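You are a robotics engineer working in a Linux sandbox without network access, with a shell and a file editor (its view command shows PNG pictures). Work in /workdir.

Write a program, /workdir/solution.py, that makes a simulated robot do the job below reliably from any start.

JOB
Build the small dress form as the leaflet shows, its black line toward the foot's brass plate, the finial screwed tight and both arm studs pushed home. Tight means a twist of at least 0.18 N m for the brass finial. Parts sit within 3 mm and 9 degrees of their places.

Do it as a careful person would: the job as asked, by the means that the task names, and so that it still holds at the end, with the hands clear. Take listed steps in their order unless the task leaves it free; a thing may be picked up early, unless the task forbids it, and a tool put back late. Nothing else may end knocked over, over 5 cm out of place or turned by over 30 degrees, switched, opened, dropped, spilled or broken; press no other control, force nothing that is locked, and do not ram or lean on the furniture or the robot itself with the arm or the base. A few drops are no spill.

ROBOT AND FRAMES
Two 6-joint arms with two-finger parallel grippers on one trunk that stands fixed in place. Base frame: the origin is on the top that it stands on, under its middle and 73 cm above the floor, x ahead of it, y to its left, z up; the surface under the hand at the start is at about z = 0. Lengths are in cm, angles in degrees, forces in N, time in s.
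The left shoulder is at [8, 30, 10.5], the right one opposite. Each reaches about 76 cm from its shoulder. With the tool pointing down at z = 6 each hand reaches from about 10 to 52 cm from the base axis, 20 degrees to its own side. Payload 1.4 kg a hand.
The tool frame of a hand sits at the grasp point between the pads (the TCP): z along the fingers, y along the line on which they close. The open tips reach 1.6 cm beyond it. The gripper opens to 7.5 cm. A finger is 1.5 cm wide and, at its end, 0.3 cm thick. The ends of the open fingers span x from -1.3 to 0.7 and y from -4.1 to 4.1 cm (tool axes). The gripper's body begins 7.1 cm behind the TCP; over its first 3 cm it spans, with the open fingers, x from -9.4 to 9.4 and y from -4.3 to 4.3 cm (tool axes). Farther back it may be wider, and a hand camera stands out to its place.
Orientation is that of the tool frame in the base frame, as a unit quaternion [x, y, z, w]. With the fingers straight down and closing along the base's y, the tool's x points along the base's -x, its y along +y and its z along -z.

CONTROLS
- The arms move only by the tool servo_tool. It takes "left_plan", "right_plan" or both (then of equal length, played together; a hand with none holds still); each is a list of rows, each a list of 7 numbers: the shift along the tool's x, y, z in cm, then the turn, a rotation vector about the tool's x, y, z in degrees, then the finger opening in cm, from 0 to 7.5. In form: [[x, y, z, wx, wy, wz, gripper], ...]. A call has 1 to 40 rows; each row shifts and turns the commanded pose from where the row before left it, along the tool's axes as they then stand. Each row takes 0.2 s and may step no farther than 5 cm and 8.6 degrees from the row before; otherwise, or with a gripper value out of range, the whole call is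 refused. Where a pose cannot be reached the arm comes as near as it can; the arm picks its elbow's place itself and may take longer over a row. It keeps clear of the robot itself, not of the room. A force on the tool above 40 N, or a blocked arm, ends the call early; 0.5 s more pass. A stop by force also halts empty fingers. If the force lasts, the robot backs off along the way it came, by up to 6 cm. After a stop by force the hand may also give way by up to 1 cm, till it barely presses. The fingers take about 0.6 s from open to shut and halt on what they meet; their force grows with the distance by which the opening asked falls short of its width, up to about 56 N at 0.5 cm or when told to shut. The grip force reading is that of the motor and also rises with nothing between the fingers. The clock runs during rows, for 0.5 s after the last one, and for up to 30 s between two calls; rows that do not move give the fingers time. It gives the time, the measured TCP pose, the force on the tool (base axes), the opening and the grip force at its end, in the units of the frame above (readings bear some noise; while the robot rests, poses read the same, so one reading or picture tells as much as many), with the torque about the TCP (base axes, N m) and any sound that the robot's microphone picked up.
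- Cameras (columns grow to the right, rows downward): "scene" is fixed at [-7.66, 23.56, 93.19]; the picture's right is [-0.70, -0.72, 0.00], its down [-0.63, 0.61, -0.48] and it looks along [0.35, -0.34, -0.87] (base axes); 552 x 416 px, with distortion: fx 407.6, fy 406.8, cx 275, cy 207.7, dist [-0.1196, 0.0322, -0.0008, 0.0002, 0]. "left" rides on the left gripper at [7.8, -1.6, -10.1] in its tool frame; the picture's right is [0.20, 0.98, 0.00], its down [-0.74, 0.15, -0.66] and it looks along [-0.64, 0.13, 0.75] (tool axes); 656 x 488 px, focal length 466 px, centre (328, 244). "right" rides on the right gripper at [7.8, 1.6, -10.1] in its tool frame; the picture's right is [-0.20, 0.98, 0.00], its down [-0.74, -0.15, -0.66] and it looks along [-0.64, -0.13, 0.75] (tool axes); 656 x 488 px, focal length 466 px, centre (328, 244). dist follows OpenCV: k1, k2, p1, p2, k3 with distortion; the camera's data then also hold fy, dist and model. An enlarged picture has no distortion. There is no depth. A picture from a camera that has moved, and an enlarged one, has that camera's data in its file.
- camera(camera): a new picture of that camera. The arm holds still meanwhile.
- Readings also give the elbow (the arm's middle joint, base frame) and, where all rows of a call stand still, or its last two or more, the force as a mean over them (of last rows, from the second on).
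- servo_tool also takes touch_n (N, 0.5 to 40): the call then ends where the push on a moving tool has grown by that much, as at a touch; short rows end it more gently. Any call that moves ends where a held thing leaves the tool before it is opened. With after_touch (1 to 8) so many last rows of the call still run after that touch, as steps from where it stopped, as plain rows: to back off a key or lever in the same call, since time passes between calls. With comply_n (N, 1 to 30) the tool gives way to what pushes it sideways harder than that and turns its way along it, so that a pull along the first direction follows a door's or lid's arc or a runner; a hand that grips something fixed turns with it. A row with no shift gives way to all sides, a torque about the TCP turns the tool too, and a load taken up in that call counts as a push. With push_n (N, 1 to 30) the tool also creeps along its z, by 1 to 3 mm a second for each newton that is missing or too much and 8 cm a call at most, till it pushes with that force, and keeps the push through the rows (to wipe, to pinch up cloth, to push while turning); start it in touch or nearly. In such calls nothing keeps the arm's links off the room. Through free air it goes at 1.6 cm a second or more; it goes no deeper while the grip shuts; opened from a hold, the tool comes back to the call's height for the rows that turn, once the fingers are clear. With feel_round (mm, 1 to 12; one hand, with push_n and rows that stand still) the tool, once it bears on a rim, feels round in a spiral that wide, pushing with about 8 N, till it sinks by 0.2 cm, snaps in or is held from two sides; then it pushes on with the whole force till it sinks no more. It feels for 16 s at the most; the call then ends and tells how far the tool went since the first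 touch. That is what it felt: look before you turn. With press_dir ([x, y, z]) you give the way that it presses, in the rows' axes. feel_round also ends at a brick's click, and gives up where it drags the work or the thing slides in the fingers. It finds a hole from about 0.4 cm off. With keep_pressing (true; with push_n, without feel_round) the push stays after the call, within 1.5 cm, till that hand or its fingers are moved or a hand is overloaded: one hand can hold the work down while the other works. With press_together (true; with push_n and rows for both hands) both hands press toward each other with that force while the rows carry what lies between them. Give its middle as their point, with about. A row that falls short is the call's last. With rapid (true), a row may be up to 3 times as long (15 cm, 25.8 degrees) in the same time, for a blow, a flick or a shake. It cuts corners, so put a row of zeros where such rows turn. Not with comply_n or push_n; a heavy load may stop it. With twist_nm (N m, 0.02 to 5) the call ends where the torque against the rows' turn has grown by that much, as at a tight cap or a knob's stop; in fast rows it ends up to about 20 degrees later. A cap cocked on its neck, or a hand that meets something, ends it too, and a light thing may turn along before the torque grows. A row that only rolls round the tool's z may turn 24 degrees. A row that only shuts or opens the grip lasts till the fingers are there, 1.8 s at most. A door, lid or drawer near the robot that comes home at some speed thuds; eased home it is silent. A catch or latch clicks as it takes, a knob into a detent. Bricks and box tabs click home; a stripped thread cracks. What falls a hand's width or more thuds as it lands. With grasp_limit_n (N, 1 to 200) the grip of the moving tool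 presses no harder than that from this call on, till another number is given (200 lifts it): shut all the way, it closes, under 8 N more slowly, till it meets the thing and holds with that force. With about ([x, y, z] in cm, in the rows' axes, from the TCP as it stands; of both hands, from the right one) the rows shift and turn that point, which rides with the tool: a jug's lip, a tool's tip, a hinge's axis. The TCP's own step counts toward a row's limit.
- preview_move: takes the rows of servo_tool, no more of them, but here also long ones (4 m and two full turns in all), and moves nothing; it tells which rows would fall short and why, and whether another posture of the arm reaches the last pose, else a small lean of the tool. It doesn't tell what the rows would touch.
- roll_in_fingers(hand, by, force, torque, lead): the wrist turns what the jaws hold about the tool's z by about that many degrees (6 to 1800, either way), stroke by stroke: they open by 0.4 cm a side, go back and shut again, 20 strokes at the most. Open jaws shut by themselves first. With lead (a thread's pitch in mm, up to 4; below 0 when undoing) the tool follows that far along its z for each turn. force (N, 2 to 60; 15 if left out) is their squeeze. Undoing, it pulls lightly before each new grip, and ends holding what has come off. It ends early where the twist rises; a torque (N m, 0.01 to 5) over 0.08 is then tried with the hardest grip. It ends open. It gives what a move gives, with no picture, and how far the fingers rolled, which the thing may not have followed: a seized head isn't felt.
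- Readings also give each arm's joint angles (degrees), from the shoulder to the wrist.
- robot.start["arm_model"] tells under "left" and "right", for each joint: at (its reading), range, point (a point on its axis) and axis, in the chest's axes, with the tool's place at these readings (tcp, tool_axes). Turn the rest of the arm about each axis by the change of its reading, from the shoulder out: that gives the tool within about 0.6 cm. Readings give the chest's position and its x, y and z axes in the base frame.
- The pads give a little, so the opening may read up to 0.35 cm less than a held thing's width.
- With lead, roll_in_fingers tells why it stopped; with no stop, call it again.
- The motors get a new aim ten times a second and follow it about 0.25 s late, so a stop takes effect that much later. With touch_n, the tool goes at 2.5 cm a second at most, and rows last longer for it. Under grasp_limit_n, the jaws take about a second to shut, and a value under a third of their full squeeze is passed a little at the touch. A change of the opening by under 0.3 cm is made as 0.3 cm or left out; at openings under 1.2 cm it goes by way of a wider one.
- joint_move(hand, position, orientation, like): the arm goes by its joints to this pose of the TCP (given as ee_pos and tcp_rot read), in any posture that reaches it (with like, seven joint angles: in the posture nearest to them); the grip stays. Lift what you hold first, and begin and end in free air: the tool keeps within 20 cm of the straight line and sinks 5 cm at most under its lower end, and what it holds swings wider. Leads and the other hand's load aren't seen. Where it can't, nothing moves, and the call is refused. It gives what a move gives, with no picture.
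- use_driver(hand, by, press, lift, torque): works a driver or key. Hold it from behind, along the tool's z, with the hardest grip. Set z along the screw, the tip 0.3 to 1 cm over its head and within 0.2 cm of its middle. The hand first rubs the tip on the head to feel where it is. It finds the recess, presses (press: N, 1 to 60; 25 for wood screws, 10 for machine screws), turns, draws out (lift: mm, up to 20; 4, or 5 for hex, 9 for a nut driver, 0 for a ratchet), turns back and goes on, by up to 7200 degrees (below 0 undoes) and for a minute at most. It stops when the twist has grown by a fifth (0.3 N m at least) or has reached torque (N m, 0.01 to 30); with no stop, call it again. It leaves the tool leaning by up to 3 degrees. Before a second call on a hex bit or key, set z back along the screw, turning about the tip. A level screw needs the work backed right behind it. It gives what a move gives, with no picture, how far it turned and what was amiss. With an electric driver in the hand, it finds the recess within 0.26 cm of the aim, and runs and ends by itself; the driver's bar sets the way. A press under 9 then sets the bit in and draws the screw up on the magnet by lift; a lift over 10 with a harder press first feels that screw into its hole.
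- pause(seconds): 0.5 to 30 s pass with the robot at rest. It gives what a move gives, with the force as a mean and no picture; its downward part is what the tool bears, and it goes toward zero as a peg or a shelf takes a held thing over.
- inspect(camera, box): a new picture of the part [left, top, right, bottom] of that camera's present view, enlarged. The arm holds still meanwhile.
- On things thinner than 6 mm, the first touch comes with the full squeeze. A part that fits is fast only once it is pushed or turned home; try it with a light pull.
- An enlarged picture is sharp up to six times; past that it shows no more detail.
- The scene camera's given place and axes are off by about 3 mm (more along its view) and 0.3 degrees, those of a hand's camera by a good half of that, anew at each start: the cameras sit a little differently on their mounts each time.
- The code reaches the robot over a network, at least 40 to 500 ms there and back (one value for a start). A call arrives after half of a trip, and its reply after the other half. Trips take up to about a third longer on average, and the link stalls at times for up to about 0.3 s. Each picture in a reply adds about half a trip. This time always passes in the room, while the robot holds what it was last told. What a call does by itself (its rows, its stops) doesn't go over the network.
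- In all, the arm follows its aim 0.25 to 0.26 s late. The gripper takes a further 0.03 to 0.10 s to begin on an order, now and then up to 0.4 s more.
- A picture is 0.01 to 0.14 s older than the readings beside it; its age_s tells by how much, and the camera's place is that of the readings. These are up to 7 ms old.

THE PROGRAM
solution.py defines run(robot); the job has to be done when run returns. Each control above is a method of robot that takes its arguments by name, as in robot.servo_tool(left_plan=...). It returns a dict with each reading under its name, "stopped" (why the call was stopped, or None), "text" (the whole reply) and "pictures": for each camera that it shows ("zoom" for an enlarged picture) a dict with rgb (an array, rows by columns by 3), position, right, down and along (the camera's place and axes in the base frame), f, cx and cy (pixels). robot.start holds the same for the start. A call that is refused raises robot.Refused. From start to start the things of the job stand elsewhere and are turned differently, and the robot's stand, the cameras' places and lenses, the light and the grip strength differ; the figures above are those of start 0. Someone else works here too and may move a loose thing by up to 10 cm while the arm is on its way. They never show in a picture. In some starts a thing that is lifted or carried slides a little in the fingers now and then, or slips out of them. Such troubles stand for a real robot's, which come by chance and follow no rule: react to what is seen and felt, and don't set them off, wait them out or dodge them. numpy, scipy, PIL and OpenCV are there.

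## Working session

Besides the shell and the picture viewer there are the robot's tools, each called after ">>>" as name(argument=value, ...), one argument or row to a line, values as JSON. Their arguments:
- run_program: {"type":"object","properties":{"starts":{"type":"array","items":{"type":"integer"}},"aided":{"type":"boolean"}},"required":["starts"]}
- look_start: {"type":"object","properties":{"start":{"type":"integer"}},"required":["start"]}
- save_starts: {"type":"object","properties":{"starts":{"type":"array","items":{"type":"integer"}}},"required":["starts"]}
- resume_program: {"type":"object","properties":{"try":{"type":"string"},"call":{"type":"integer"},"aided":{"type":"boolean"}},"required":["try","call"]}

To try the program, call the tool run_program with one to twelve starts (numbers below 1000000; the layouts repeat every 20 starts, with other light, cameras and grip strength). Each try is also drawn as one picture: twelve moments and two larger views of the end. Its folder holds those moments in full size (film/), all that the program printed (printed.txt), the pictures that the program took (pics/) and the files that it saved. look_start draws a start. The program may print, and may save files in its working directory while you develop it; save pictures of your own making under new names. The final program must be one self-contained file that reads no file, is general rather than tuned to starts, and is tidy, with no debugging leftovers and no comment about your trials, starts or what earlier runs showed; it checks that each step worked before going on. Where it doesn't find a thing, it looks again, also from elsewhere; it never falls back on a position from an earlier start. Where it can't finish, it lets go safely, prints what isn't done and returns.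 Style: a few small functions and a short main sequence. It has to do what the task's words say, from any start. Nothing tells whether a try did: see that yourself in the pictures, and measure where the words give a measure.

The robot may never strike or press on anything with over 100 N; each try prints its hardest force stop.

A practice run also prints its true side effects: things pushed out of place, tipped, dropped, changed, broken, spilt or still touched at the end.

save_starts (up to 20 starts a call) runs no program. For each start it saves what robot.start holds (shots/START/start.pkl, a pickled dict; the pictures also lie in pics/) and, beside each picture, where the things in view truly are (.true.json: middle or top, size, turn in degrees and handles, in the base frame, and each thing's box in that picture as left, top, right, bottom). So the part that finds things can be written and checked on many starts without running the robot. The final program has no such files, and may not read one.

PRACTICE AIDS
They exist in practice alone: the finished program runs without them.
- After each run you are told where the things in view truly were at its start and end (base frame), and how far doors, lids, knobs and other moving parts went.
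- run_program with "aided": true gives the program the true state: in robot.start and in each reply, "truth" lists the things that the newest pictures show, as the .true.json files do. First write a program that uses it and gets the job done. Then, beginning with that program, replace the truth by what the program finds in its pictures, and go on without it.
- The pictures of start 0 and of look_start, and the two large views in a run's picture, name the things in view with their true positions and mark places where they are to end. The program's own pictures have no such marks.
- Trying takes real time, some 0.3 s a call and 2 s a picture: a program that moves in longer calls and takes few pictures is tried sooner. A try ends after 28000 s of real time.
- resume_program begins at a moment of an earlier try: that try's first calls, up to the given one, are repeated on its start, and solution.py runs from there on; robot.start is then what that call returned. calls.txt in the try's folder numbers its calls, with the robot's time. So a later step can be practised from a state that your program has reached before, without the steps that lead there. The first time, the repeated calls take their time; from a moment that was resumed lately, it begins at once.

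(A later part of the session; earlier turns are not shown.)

```bash
cd /workdir && ls && ls src tools runs
```

```text
pics
runs
shots
solution.py
src
start0
tools
v
runs:
002_start0
003_start0
004_start10
004_start12
004_start15
004_start17
004_start3
004_start4
004_start5
004_start7
005_start5
006_start5
007_start5
008_start5
009_start5
010_start5
011_start5
012_start5
013_start0
013_start18

src:
arm.py
dv.py
e0.py
kin.py
x1.py
x2.py
x3.py
x4.py
x5.py
x6.py
x7.py
x8.py

tools:
dev.py
fitarm.py
mont.py
```

```bash
cd /workdir && cat src/kin.py src/arm.py src/dv.py
```

```text
import cv2
import numpy as np
from scipy.optimize import least_squares
from scipy.spatial import ConvexHull
from scipy.spatial.distance import cdist
from scipy.spatial.transform import Rotation

BASE = {"left": np.array([6.0, 30.0, 10.5]), "right": np.array([6.0, -30.0, 10.5])}
UPPER, FORE, FORE_BEND, WRIST = 26.4, np.hypot(24.5, 6.0), np.degrees(np.arctan2(6.0, 24.5)), 7.4
TOOL = np.array([4.4, 0.0, 16.63])
Q_LOW = np.array([-148.0, -88, 2, -88, -88, -118])
Q_HIGH = np.array([148.0, 118, 175, 88, 88, 118])


def rot(axis, degrees):
    """Rotation matrices about x (0), y (1) or z (2); degrees may be an array."""
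    a = np.radians(degrees)
    m = np.zeros(np.shape(a) + (3, 3))
    i, j = (axis + 1) % 3, (axis + 2) % 3
    m[..., axis, axis] = 1
    m[..., i, i] = m[..., j, j] = np.cos(a)
    m[..., j, i] = np.sin(a)
    m[..., i, j] = -np.sin(a)
    return m


def pose(position=(0, 0, 0), rotation=np.eye(3)):
    shape = np.broadcast_shapes(np.shape(position)[:-1], np.shape(rotation)[:-2])
    m = np.zeros(shape + (4, 4))
    m[..., :3, :3], m[..., :3, 3], m[..., 3, 3] = rotation, position, 1
    return m


def inv(m):
    return np.linalg.inv(m)


def rotvec(rotation):
    return Rotation.from_matrix(rotation[..., :3, :3]).as_rotvec(degrees=True)


def turn(vector):
    return Rotation.from_rotvec(vector, degrees=True).as_matrix()


def chain(hand, q):
    """Shoulder, elbow, wrist and hand joint places and the tool pose for joint angles q."""
    q = np.asarray(q, float)
    r = rot(2, q[..., 0])
    shoulder = BASE[hand] + r @ [2.0, 0, 0]
    r = r @ rot(1, q[..., 1])
    elbow = shoulder + r @ [0, 0, UPPER]
    r = r @ rot(1, q[..., 2])
    wrist = elbow + r @ [-6.0, 0, 24.5]
    r = r @ rot(1, q[..., 3])
    root = wrist + r @ [0, 0, WRIST]
    r = r @ rot(0, q[..., 4]) @ rot(2, q[..., 5])
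    return shoulder, elbow, wrist, root, pose(root + r @ TOOL, r)


def forward(hand, q):
    return chain(hand, q)[4]


def inverse(hand, tool):
    """Joint angles for tool poses, and their room to the nearest limit in degrees."""
    r = tool[..., :3, :3]
    root = tool[..., :3, 3] - r @ TOOL - BASE[hand]
    yaw = np.degrees(np.arctan2(root[..., 1], root[..., 0]))
    r = rot(2, -yaw) @ r
    side = np.degrees(np.arcsin(np.clip(-r[..., 1, 2], -1, 1)))
    pitch = np.arctan2(r[..., 0, 2], r[..., 2, 2])
    pitch = (pitch + np.pi / 4) % (2 * np.pi) - np.pi / 4
    roll = np.degrees(np.arctan2(r[..., 1, 0], r[..., 1, 1]))
    out = np.hypot(root[..., 0], root[..., 1]) - 2.0 - WRIST * np.sin(pitch)
    up = root[..., 2] - WRIST * np.cos(pitch)
    cosine = (out**2 + up**2 - UPPER**2 - FORE**2) / (2 * UPPER * FORE)
    bend = np.arccos(np.clip(cosine, -1, 1))
    shoulder = np.degrees(np.arctan2(out, up) - np.arctan2(FORE * np.sin(bend), UPPER + FORE * np.cos(bend)))
    elbow = np.degrees(bend) + FORE_BEND
    q = np.stack([yaw, shoulder, elbow, np.degrees(pitch) - shoulder - elbow, side, roll], -1)
    room = np.minimum(q - Q_LOW, Q_HIGH - q).min(-1)
    return q, np.minimum(room, (0.95 - cosine) * 100)


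def jacobian(hand, q, point=None):
    """Motion of a point on the tool (m) and the tool's turn (rad) for each radian of each joint."""
    tool, moved = forward(hand, q), forward(hand, q + 0.01 * np.eye(6))
    point = np.r_[tool[:3, 3] if point is None else point, 1]
    step = moved @ inv(tool)
    return np.c_[(step @ point - point)[:, :3] / 100, np.radians(rotvec(step))].T / np.radians(0.01)


# ---------------------------------------------------------------- free space

# Upright blocks that bound each thing: middle x, y, half length, half width, corner radius, bottom, top.
BLOCKS = {
    "foot": [(0, 0, 6.8, 6.8, 6.8, 0, 1.2), (0, 0, 1.75, 1.55, 0, 0, 3.4)],
    "column": [(0, 0, 0.7, 0.5, 0, 0, 25.3), (0, 0, 1.4, 1.4, 1.4, 2, 2.4)],
    "holder": [(0, 0, 5, 6, 0, 0, 0.8), (0, 3, 1.7, 1.5, 0, 0, 2.9), (0, -3.9, 2, 1, 0, 0, 5)],
    "stem": [(0, 0, 1.65, 1.65, 1.65, 0, 3.8)],
    "hem plate": [(0, 0, 4.4, 2.9, 2.7, 0, 0.8)],
    "hip": [(0, 0, 4.35, 2.9, 2.7, 0, 3.6)],
    "waist": [(0, 0, 4, 2.65, 2.5, 0, 3.2)],
    "rib": [(0, 0, 3.6, 2.5, 2.4, 0, 2)],
    "bust": [(0, -0.2, 4, 2.8, 2.5, 0, 2.6)],
    "shoulder": [(0, 0, 4, 2.55, 2.3, 0, 2.4), (0, 0, 2.5, 1.7, 1.6, 0, 3.4)],
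    "neck": [(0, 0, 1.4, 1.4, 1.4, 0, 1.7)],
    "neck plate": [(0, 0, 1.65, 1.65, 1.65, 0, 0.8)],
    "finial": [(0, 0, 1.35, 1.35, 1.35, 0, 2.7)],
    "stud 1": [(0, 0, 1.05, 1.05, 1.05, 0, 1.25), (0, 0, 0.35, 0.35, 0.35, -1.55, 0)],
    "stud 2": [(0, 0, 1.05, 1.05, 1.05, 0, 1.25), (0, 0, 0.35, 0.35, 0.35, -1.55, 0)],
}
ROBOT_BLOCKS = [(0, 0, 5.5, 5.5, 5.5, 0, 14), (-8, 0, 10, 3.5, 3.5, 0, 90),
                (6, 30, 5, 5, 5, 0, 15), (6, -30, 5, 5, 5, 0, 15),
                (6, 30, 3.8, 10, 0, 0, 0.6), (6, -30, 3.8, 10, 0, 0, 0.6)]
# Balls that fill a finger (y from its pad outward) and the gripper's body: x, y, z, radius.
FINGER_BALLS = np.array([
    (-0.1, 0.1, 1.0, 0.6), (-0.1, 0.1, 0, 0.7), (-1.2, 0.1, 0, 0.6), (-0.2, 0.2, -1.4, 0.8), (-2.1, 0.2, -1.4, 0.7),
    (-0.4, 0.6, -3, 1.0), (-3.0, 0.6, -3, 1.0), (-0.7, 1.2, -5.3, 1.4), (-3, 1.2, -5.3, 1.4), (-5.5, 1.2, -5.3, 1.4),
    (-8.2, 1.2, -6.6, 1.5), (-0.7, 1.2, -8, 1.5), (-4.4, 1.2, -8, 1.5), (-8.2, 1.2, -8.5, 1.5)])
BODY_BALLS = np.array([(x, y, -8.8, 1.8) for x in (-1, -4.4, -7.8) for y in (-2.8, 0, 2.8)] + [(-4.4, 0, -12.5, 3.4)])
TRAVEL_ROOM = 2.0
RANDOM = np.random.default_rng(0)


def apply(frames, points):
    return np.asarray(points, float) @ np.swapaxes(frames[..., :3, :3], -1, -2) + frames[..., None, :3, 3]


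def hand_balls(hand, opening):
    side = 1 if hand == "right" else -1
    finger = FINGER_BALLS + [0, opening / 2, 0, 0]
    stalk = np.linspace((-1, 0.4 * side, -12.6, 0.8), (7, 1.6 * side, -11.4, 0.8), 5)
    return np.vstack([finger, finger * [1, -1, 1, 1], BODY_BALLS, stalk, [(8.7, 1.8 * side, -11.1, 1.8)]])


def thing_balls(name):
    balls = []
    for x, y, a, b, corner, low, high in BLOCKS[name]:
        radius = min(b, (high - low) / 2)
        angle = np.linspace(0, 2 * np.pi, 1 if a - radius < 0.3 else int(6 + 2 * a), endpoint=False)
        for z in np.linspace(low + radius, high - radius, int((high - low) / 2) + 1):
            balls += [(x + (a - radius) * np.cos(t), y + (b - radius) * np.sin(t), z, radius) for t in angle]
    return np.array(balls)


def link_balls(hand, q):
    """Middles of the balls that fill an arm's links; the first four are the upper arm's."""
    shoulder, elbow, wrist, root, _ = chain(hand, q)
    plane = rot(2, q[..., 0])
    knee = elbow + plane @ rot(1, q[..., 1:3].sum(-1)) @ [-6.0, 0, 3]
    motor = root + plane @ rot(1, q[..., 1:4].sum(-1)) @ [-5.5, 0, 0]
    upper = [shoulder + (elbow - shoulder) * t for t in (0.2, 0.45, 0.7, 1)]
    fore = [knee + (wrist - knee) * t for t in (0, 0.25, 0.5, 0.75, 1)]
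    return np.stack(upper + fore + [root, motor], -2), np.array([4, 4, 4, 5, 4.5, 3.8, 3.8, 3.8, 4.5, 4, 4])


def block_distance(points, block):
    x, y, a, b, corner, low, high = block
    dx, dy = np.abs(points[..., 0] - x) - a + corner, np.abs(points[..., 1] - y) - b + corner
    flat = np.hypot(np.maximum(dx, 0), np.maximum(dy, 0)) + np.minimum(np.maximum(dx, dy), 0) - corner
    dz = np.maximum(points[..., 2] - high, low - points[..., 2])
    return np.hypot(np.maximum(flat, 0), np.maximum(dz, 0)) + np.minimum(np.maximum(flat, dz), 0)


def leaflet_distance(points):
    """Distance from the leaning leaflet and from the wall behind it."""
    y, z = points[..., 1], points[..., 2]
    board = np.maximum(block_distance(points, (0, 0, 21, 9.7, 0, 0, 26.5)), 0.495 * z - 0.869 * (y + 9.7))
    return np.minimum(board, 14 - y)


def free_space(places, points, skip=()):
    """Distance of points from the robot's fixed parts and from the things at their places."""
    room = np.min([block_distance(points, block) for block in ROBOT_BLOCKS], 0)
    for name, place in places.items():
        if name not in skip:
            local = (points - place[:3, 3]) @ place[:3, :3]
            near = [leaflet_distance(local)] if name == "leaflet" else [block_distance(local, b) for b in BLOCKS[name]]
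            room = np.minimum(room, np.min(near, 0))
    return room


# ---------------------------------------------------------------- arms

class Trouble(Exception):
    """A step did not work out."""


def tool_pose(position, heading, tilt, lean=0.0):
    """The tool with its fingers swung up from straight down by tilt, toward heading."""
    return pose(position, rot(2, heading) @ rot(0, lean) @ rot(1, 180 - np.asarray(tilt)))


def between(a, b, shares):
    step = inv(a) @ b
    shares = np.asarray(shares)[:, None]
    return a @ pose(step[:3, 3] * shares, turn(rotvec(step) * shares))


def gap(a, b):
    step = inv(a) @ b
    return np.linalg.norm(step[..., :3, 3], axis=-1), np.linalg.norm(rotvec(step), axis=-1)


def heading_of(frame):
    return np.degrees(np.arctan2(frame[..., 1, 0], frame[..., 0, 0]))


def wrap(degrees, period=360):
    return (degrees + period / 2) % period - period / 2


class Arm:
    """One arm, moved in true tool poses. Its joints are springs, so a force is asked for as a bend of them."""

    GAINS = np.array([80.0, 80, 80, 10, 10, 10])

    def __init__(self, robot, hand, places):
        self.robot, self.hand, self.places = robot, hand, places
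        self.other = None
        self.reply = robot.start
        self.opening = self.width
        self.offset = np.eye(4)
        self.mount = None
        self.held, self.hold, self.weight = None, None, 0.0
        self.bias, self.force = np.zeros(6), np.zeros(6)
        self.command = self.aim = self.read

    @property
    def read(self):
        turned = Rotation.from_quat(self.reply[self.hand + "_tcp_rot"]).as_matrix()
        return pose(self.reply[self.hand + "_ee_pos"], turned)

    @property
    def tool(self):
        return self.read @ self.offset

    @property
    def width(self):
        return self.reply[self.hand + "_grip_width"]

    def joints(self, tools):
        return inverse(self.hand, tools @ inv(self.offset))

    def tool_at(self, q):
        return forward(self.hand, q) @ self.offset

    def balls(self, q, opening=None):
        """Middles and radii of balls that fill the links, the hand and its load."""
        balls = hand_balls(self.hand, self.width if opening is None else opening)
        if self.held:
            load = thing_balls(self.held)
            balls = np.vstack([balls, np.c_[apply(self.hold, load[:, :3]), load[:, 3]]])
        links, radii = link_balls(self.hand, q)
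        return np.concatenate([links, apply(self.tool_at(q), balls[:, :3])], -2), np.r_[radii, balls[:, 3]]

    def room(self, q, opening=None, skip=(), low=False, alone=False):
        """Least gap to anything for each posture; low lets the fingertips and the load reach the table."""
        points, radii = self.balls(q, opening)
        room = (free_space(self.places, points[:, 2:], (self.held, *skip)) - radii[2:]).min(1)
        height = points[..., 2] - radii
        if low:
            height = height + 3.0 * (apply(inv(self.tool_at(q)), points)[..., 2] > -4.5)
        own = np.linalg.norm(points[:, 11:, None] - points[:, None, :4], axis=-1) - radii[11:, None] - radii[:4]
        room = np.min([room, height.min(1), own.min((1, 2))], 0)
        if alone:
            return room
        others, sizes = self.other.balls(self.other.joints(self.other.tool)[0])
        apart = cdist(points.reshape(-1, 3), others).reshape(len(q), -1, len(others)) - sizes
        return np.minimum(room, (apart.min(2) - radii).min(1) - 1.0)

    def fits(self, tools, room=0.5, spare=5.0, **how):
        """Which of the tool poses are in reach and clear of everything."""
        q, reach = self.joints(tools)
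        good = reach > spare
        if good.any():
            good[good] = self.room(q[good], **how) > room
        return good

    def anchor(self):
        """Make the robot's commanded pose known again by sending it to where the arm stands."""
        q = np.clip(inverse(self.hand, self.read)[0], Q_LOW + 1, Q_HIGH - 1)
        self.command = forward(self.hand, q)
        quaternion = Rotation.from_matrix(self.command[:3, :3]).as_quat()
        try:
            self.reply = self.robot.joint_move(hand=self.hand, position=self.command[:3, 3].tolist(),
                                               orientation=quaternion.tolist())
        except self.robot.Refused:
            self.command = self.read
        self.aim, self.bias, self.force = self.command @ self.offset, np.zeros(6), np.zeros(6)

    def rows(self, commands):
        rows, last = [], self.command
        for command in commands:
            shift, angle = gap(last, command)
            count = int(max(shift / 4.9, angle / 8.4)) + 1
            for step in between(last, command, np.arange(1, count + 1) / count):
                row = inv(last) @ step
                rows.append(([*row[:3, 3].tolist(), *rotvec(row).tolist(), float(self.opening)], step))
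                last = step
        return rows

    def play(self, commands, **options):
        rows = self.rows(commands)
        for first in range(0, len(rows), 40):
            plan, ends = zip(*rows[first:first + 40])
            self.reply = self.other.reply = self.robot.servo_tool(**{self.hand + "_plan": list(plan)}, **options)
            self.command = pose(ends[-1][:3, 3], turn(rotvec(ends[-1])))
            dev_reply(self)  #dev
            if self.reply["stopped"] or "short" in self.reply["text"]:
                why = self.reply["stopped"] or "a move fell short"
                self.anchor()
                raise Trouble(f"{self.hand} arm: {why}")

    def bent(self, q, force):
        """The command that holds the arm at q while the tool bears its load and gives this force."""
        torque = jacobian(self.hand, q).T @ (force + [0, 0, self.weight, 0, 0, 0])
        return forward(self.hand, np.clip(q + self.bias + np.degrees(torque / self.GAINS), Q_LOW + 1, Q_HIGH - 1))

    def course(self, legs):
        commands = []
        for tool, force, count in legs:
            force = np.r_[force, np.zeros(6)][:6]
            shift, angle = gap(self.aim, tool)
            shares = np.linspace(0, 1, max(count, int(shift / 2.5) + 1, int(angle / 6) + 1) + 1)[1:]
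            q, reach = self.joints(between(self.aim, tool, shares))
            if reach.min() < -3:
                raise Trouble(f"the {self.hand} arm cannot reach along that line")
            commands += [self.bent(a, self.force + (force - self.force) * s) for a, s in zip(q, shares)]
            self.aim, self.force = tool, force
        return commands

    def go(self, *legs):
        """Move along straight legs, each a tool pose, the force to give there and the least number of rows."""
        self.play(self.course(legs))

    def shift(self, by, rows=3):
        self.go((pose(by) @ self.aim, 0, rows))

    def settle(self, tool, back=(0, 0, 1.5), within=0.15, tries=3):
        """Come in to a pose from one side until the readings agree; the joints' friction then repeats."""
        for attempt in range(tries):
            if attempt:
                self.bias = np.clip(self.bias + self.joints(tool)[0] - self.joints(self.tool)[0], -5, 5)
            self.go((pose(back) @ tool, 0, 2), (pose(back) @ tool, 0, 1), (tool, 0, 4))
            shift, angle = gap(tool, self.tool)
            if shift < within and angle < 6 * within:
                return

    def jaws(self, opening, force=200.0):
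        self.opening = min(opening, 7.5)
        self.play([self.command], grasp_limit_n=force)

    def passable(self, a, b, ends, upright):
        q = np.linspace(a, b, int(np.abs(a - b).max() / 2.5) + 2)
        if self.held and (self.tool_at(q) @ self.hold @ np.r_[upright[0], 0])[:, 2].min() < upright[1]:
            return False
        need = np.min([room - 0.2 + 0.06 * np.abs(q - end).max(1) for end, room in ends], 0)
        need = np.minimum(need, TRAVEL_ROOM)
        return all((self.room(q[k::4]) > need[k::4]).all() for k in (1, 3, 2, 0) if k < len(q))

    def route(self, goal):
        """Postures that lead clear of everything from here to the goal, by two random trees."""
        start = self.joints(self.aim)[0]
        ends = list(zip((start, goal), self.room(np.array([start, goal]))))
        upright = None
        if self.held:
            up = (self.aim @ self.hold)[2, :3]
            last = (self.tool_at(goal) @ self.hold)[2, :3] @ up
            upright = up, min(last - 0.05, 0.97 if self.weight > 5 else 0.8)
        if self.passable(start, goal, ends, upright):
            return [start, goal]
        trees = [[start]], [[goal]]
        for attempt in range(60):
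            q = start + (goal - start) * RANDOM.uniform(-0.2, 1.2, (30, 1)).clip(0, 1)
            jolt = RANDOM.normal(size=(30, 6)) * [15, 20, 20, 10, 5, 8] * min(0.6 + attempt / 12, 2.5)
            jolt[:, 3] -= jolt[:, 1] + jolt[:, 2]
            q = np.clip(q + jolt, Q_LOW + [4, 4, 36, 4, 12, 4], Q_HIGH - [4, 4, 4, 4, 12, 4])
            q = q[(self.room(q) > TRAVEL_ROOM) & (np.abs(self.joints(self.tool_at(q))[0] - q).max(1) < 1)]
            for node in q[:8]:
                paths = []
                for tree in trees:
                    near = [tree[0]] + sorted(tree[1:], key=lambda path: np.linalg.norm(path[-1] - node))[:2]
                    path = next((p for p in near if self.passable(p[-1], node, ends, upright)), None)
                    if path:
                        tree.append(path + [node])
                        paths.append(path)
                if len(paths) == 2:
                    return paths[0] + [node] + paths[1][::-1]
        raise Trouble(f"no free way for the {self.hand} arm")

    def travel(self, tool):
        """Go to a tool pose round whatever is in the way."""
        way = self.route(self.joints(tool)[0])
        self.bias, self.force = np.zeros(6), np.zeros(6)
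        commands = []
        for a, b in zip(way, way[1:]):
            poses = forward(self.hand, np.linspace(a, b, 11))
            shift, angle = gap(poses[:-1], poses[1:])
            count = int(10 * max(shift.max() / 4.2, angle.max() / 7.5) * (1.4 if self.held else 1)) + 3
            pace = np.minimum(np.minimum(np.arange(1, count + 1), np.arange(count, 0, -1)), 3)
            commands += [self.bent(a + (b - a) * s, self.force) for s in np.cumsum(pace) / pace.sum()]
        self.aim = tool
        self.play(commands)
import pickle,time
from PIL import Image
np.set_printoptions(precision=2,suppress=True,linewidth=200)
NAMES={'black foot':'foot','turned stem':'stem','brass finial':'finial','dress form leaflet':'leaflet','parts holder':'holder'}
def tname(t): return NAMES.get(t['name'],t['name'].replace(' section',''))
def tpose(t):
    n=tname(t);return pose(t['centre'],rot(2,t['yaw']))@pose([0,.2 if n=='bust' else 0,-t['size'][2]/2])
def truths(r): return {tname(t):tpose(t) for t in r.get('truth',[]) if 'stud' not in t['name']}
def tr(r,n): return [(t['centre'],t['yaw'],t['tilt']) for t in r.get('truth',[]) if tname(t)==n]
def extra(r): return [l for l in r['text'].split('\n') if not l.startswith(('left_','right_','chest','t:','left joints','right joints'))]
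def dev_reply(a):
    e=extra(a.reply)
    if e: print('   !',a.hand,a.reply.get('t'),e)
def proj(c,P):
    d=np.asarray(P,float)-c['position'];z=d@c['along'];x=d@c['right']/z;y=d@c['down']/z
    if 'dist' in c:
        k=c['dist'];r2=x*x+y*y;g=1+k[0]*r2+k[1]*r2*r2;x,y=x*g,y*g
    return np.stack([c['cx']+c['f']*x,c['cy']+c.get('fy',c['f'])*y],-1),z
def snap(robot,name,cam,box=None,**extra):
    r=robot.camera(camera=cam) if box is None else robot.inspect(camera=cam,box=[int(b) for b in box])
    p=r['pictures'][cam if box is None else 'zoom']
    Image.fromarray(p['rgb']).save(name+'.png')
    pickle.dump(dict(cam={k:v for k,v in p.items() if k!='rgb'},r={k:v for k,v in r.items() if k!='pictures'},**extra),open(name+'.pkl','wb'))
    return r
def mount0(h):
    s=1 if h=='right' else -1
    M=np.array([[-.2*s,.98,0],[-.74,-.15*s,-.66],[-.64,-.13*s,.755]]).T
    return pose([7.8,1.6*s,-10.1],Rotation.from_matrix(M).as_matrix())
def rise(a):
    a.opening=1.0
    piv=np.array([0.6,0,-8.]);T0=a.aim;P=apply(T0,piv)[0];path=[];tilt=0;az=a.joints(T0)[0][0]
    for dz in np.arange(2,21,2.0):
        while True:
            T=pose(P+[0,0,dz],rot(2,az)@rot(1,-tilt)@rot(2,-az)@T0[:3,:3])@pose(-piv)
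            if a.joints(T)[1]>2 or tilt>60:break
            tilt+=0.5
        path.append((T,0,1))
    a.go(*path)
def arms(robot,places):
    L,R=Arm(robot,'left',places),Arm(robot,'right',places);L.other,R.other=R,L
    return L,R
```

```bash
cd /workdir && cat src/x8.py && ls runs/013_start0 runs/013_start18 && cat runs/013_start0/printed.txt | cut -c1-300 | head -80
```

```text
def run(robot):
    places=truths(robot.start);L,R=arms(robot,places)
    for a in(L,R): a.anchor();rise(a);a.jaws(7.5)
    rest=lambda a:a.travel(a.tool_at(np.array([0,-50,120,10,0,0.])))
    for a in(L,R): rest(a)
    last=None
    for n in ['hip','bust','shoulder','hem plate','stem','rib','waist','neck','neck plate','finial','foot','holder']:
        P=places[n];h=BLOCKS[n][-1][-1]
        for tag,az0,el0 in [('side',90,5),('end',0,5),('obl',40,35)]:
            if tag=='end' and n in('stem','neck','neck plate','finial','hem plate'): continue
            best=None
            for a in(L,R):
                N=4000;hd=RANDOM.uniform(-180,180,N);th=RANDOM.uniform(0,50,N);d=RANDOM.uniform(19,24,N)+(6 if n in('foot','holder') else 0)
                T=tool_pose([0,0,0],hd,th);C=T@mount0(a.hand);v=C[:,:3,2]
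                T[:,:3,3]=P[:3,3]+[0,0,h/2]-v*d[:,None]-C[:,:3,3];C=T@mount0(a.hand)
                az=np.degrees(np.arctan2(v[:,1],v[:,0]))-heading_of(P);el=-np.degrees(np.arcsin(v[:,2]))
                cost=np.abs(wrap(az-az0,180))*(0.01 if BLOCKS[n][0][2]<2 else .5)+np.abs(el-el0)
                ok=a.joints(T)[1]>5;T,C,cost,v,d=T[ok],C[ok],cost[ok],v[ok],d[ok]
                if not len(T): continue
                ray=C[:,None,:3,3]+v[:,None]*(d[:,None]*np.linspace(0,1,15))[...,None]
                ok=(free_space(places,ray,(n,'column') if n=='holder' else (n,)).min(1)>1)&a.fits(T,room=1.2,alone=True)
                if ok.any():
                    i=np.argmin(np.where(ok,cost,1e9));c=cost[i]+(0 if a is last else 2)
                    if best is None or c<best[0]: best=c,a,T[i]
            if best is None: print('none',n,tag);continue
            c,a,T=best
            if last is not None and last is not a: rest(last)
            t0=time.time()
            try: a.travel(T)
            except Trouble as e: print(e);continue
            last=a;print(n,tag,a.hand,round(c),round(time.time()-t0,1))
            w=170 if n in('foot','holder') else 140 if BLOCKS[n][0][2]>2 else 90
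            snap(robot,n.replace(' ','_')+'_'+tag,a.hand,[328-w,244-w*.744,328+w,244+w*.744],P=P,read=a.read,hand=a.hand)
runs/013_start0:
bust_end.pkl
bust_end.png
bust_obl.pkl
bust_obl.png
calls.txt
film
film.png
finial_obl.pkl
finial_obl.png
finial_side.pkl
finial_side.png
foot_end.pkl
foot_end.png
foot_obl.pkl
foot_obl.png
hem_plate_obl.pkl
hem_plate_obl.png
hem_plate_side.pkl
hem_plate_side.png
hip_end.pkl
hip_end.png
hip_obl.pkl
hip_obl.png
hip_side.pkl
hip_side.png
holder_obl.pkl
holder_obl.png
holder_side.pkl
holder_side.png
neck_obl.pkl
neck_obl.png
neck_plate_obl.pkl
neck_plate_obl.png
neck_plate_side.pkl
neck_plate_side.png
neck_side.pkl
neck_side.png
pics
printed.txt
rib_end.pkl
rib_end.png
rib_obl.pkl
rib_obl.png
rib_side.pkl
rib_side.png
shoulder_end.pkl
shoulder_end.png
shoulder_obl.pkl
shoulder_obl.png
solution.py
stem_obl.pkl
stem_obl.png
stem_side.pkl
stem_side.png
waist_end.pkl
waist_end.png
waist_obl.pkl
waist_obl.png
waist_side.pkl
waist_side.png

runs/013_start18:
bust_end.pkl
bust_end.png
bust_obl.pkl
bust_obl.png
bust_side.pkl
bust_side.png
calls.txt
film
film.png
finial_obl.pkl
finial_obl.png
finial_side.pkl
finial_side.png
foot_end.pkl
foot_end.png
foot_obl.pkl
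foot_obl.png
hem_plate_obl.pkl
hem_plate_obl.png
hem_plate_side.pkl
hem_plate_side.png
hip_end.pkl
hip_end.png
hip_obl.pkl
hip_obl.png
hip_side.pkl
hip_side.png
holder_end.pkl
holder_end.png
holder_obl.pkl
holder_obl.png
holder_side.pkl
holder_side.png
neck_obl.pkl
neck_obl.png
neck_plate_obl.pkl
neck_plate_obl.png
neck_plate_side.pkl
neck_plate_side.png
neck_side.pkl
neck_side.png
pics
printed.txt
rib_end.pkl
rib_end.png
rib_obl.pkl
rib_obl.png
rib_side.pkl
rib_side.png
shoulder_end.pkl
shoulder_end.png
shoulder_obl.pkl
shoulder_obl.png
shoulder_side.pkl
shoulder_side.png
solution.py
stem_obl.pkl
stem_obl.png
stem_side.pkl
stem_side.png
waist_end.pkl
waist_end.png
waist_obl.pkl
waist_obl.png
waist_side.pkl
waist_side.png
hip side right 7 1.4
hip end left 12 1.4
hip obl left 1 1.7
   ! left 36.7 ["left hand out of reach, approached as far as the arm can: row 19 (row 19: the arm would meet the robot's body; short by 0.7 cm and 1.0 degrees)"]
left arm: a move fell short
bust end right 10 1.7
bust obl right 0 1.6
   ! left 62.8 ["left hand out of reach, approached as far as the arm can: row 18 (row 18: the arm would meet the robot's body; short by 0.5 cm and 1.0 degrees)"]
left arm: a move fell short
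shoulder end right 6 1.8
shoulder obl right 2 1.7
hem plate side right 11 1.3
hem plate obl right 0 1.8
stem side right 3 1.6
stem obl right 0 2.7
rib side left 16 1.8
rib end left 17 1.9
rib obl left 1 1.4
waist side right 8 1.8
waist end right 17 1.7
waist obl right 0 1.2
neck side right 8 3.1
neck obl right 0 1.5
neck plate side right 11 2.4
neck plate obl right 0 2.2
finial side right 7 2.4
finial obl right 5 0.8
   ! left 165.1 ["left hand out of reach, approached as far as the arm can: row 20 (row 20: the arm would meet the robot's body; short by 0.8 cm and 1.0 degrees)"]
left arm: a move fell short
foot end right 7 2.3
   ! right 187.5 ['the right upper arm leant on something, up to 19 N']
foot obl right 0 6.6
   ! right 193.8 ['the right upper arm leant on something, up to 18 N']
holder side right 3 2.5
   ! right 197.9 ['right hand out of reach, approached as far as the arm can: row 15 (row 15: the arm would meet the other arm; short by 1.2 cm and 2.0 degrees)', 'the right upper arm leant on something, up to 4 N']
right arm: a move fell short
holder obl right 0 1.6
```

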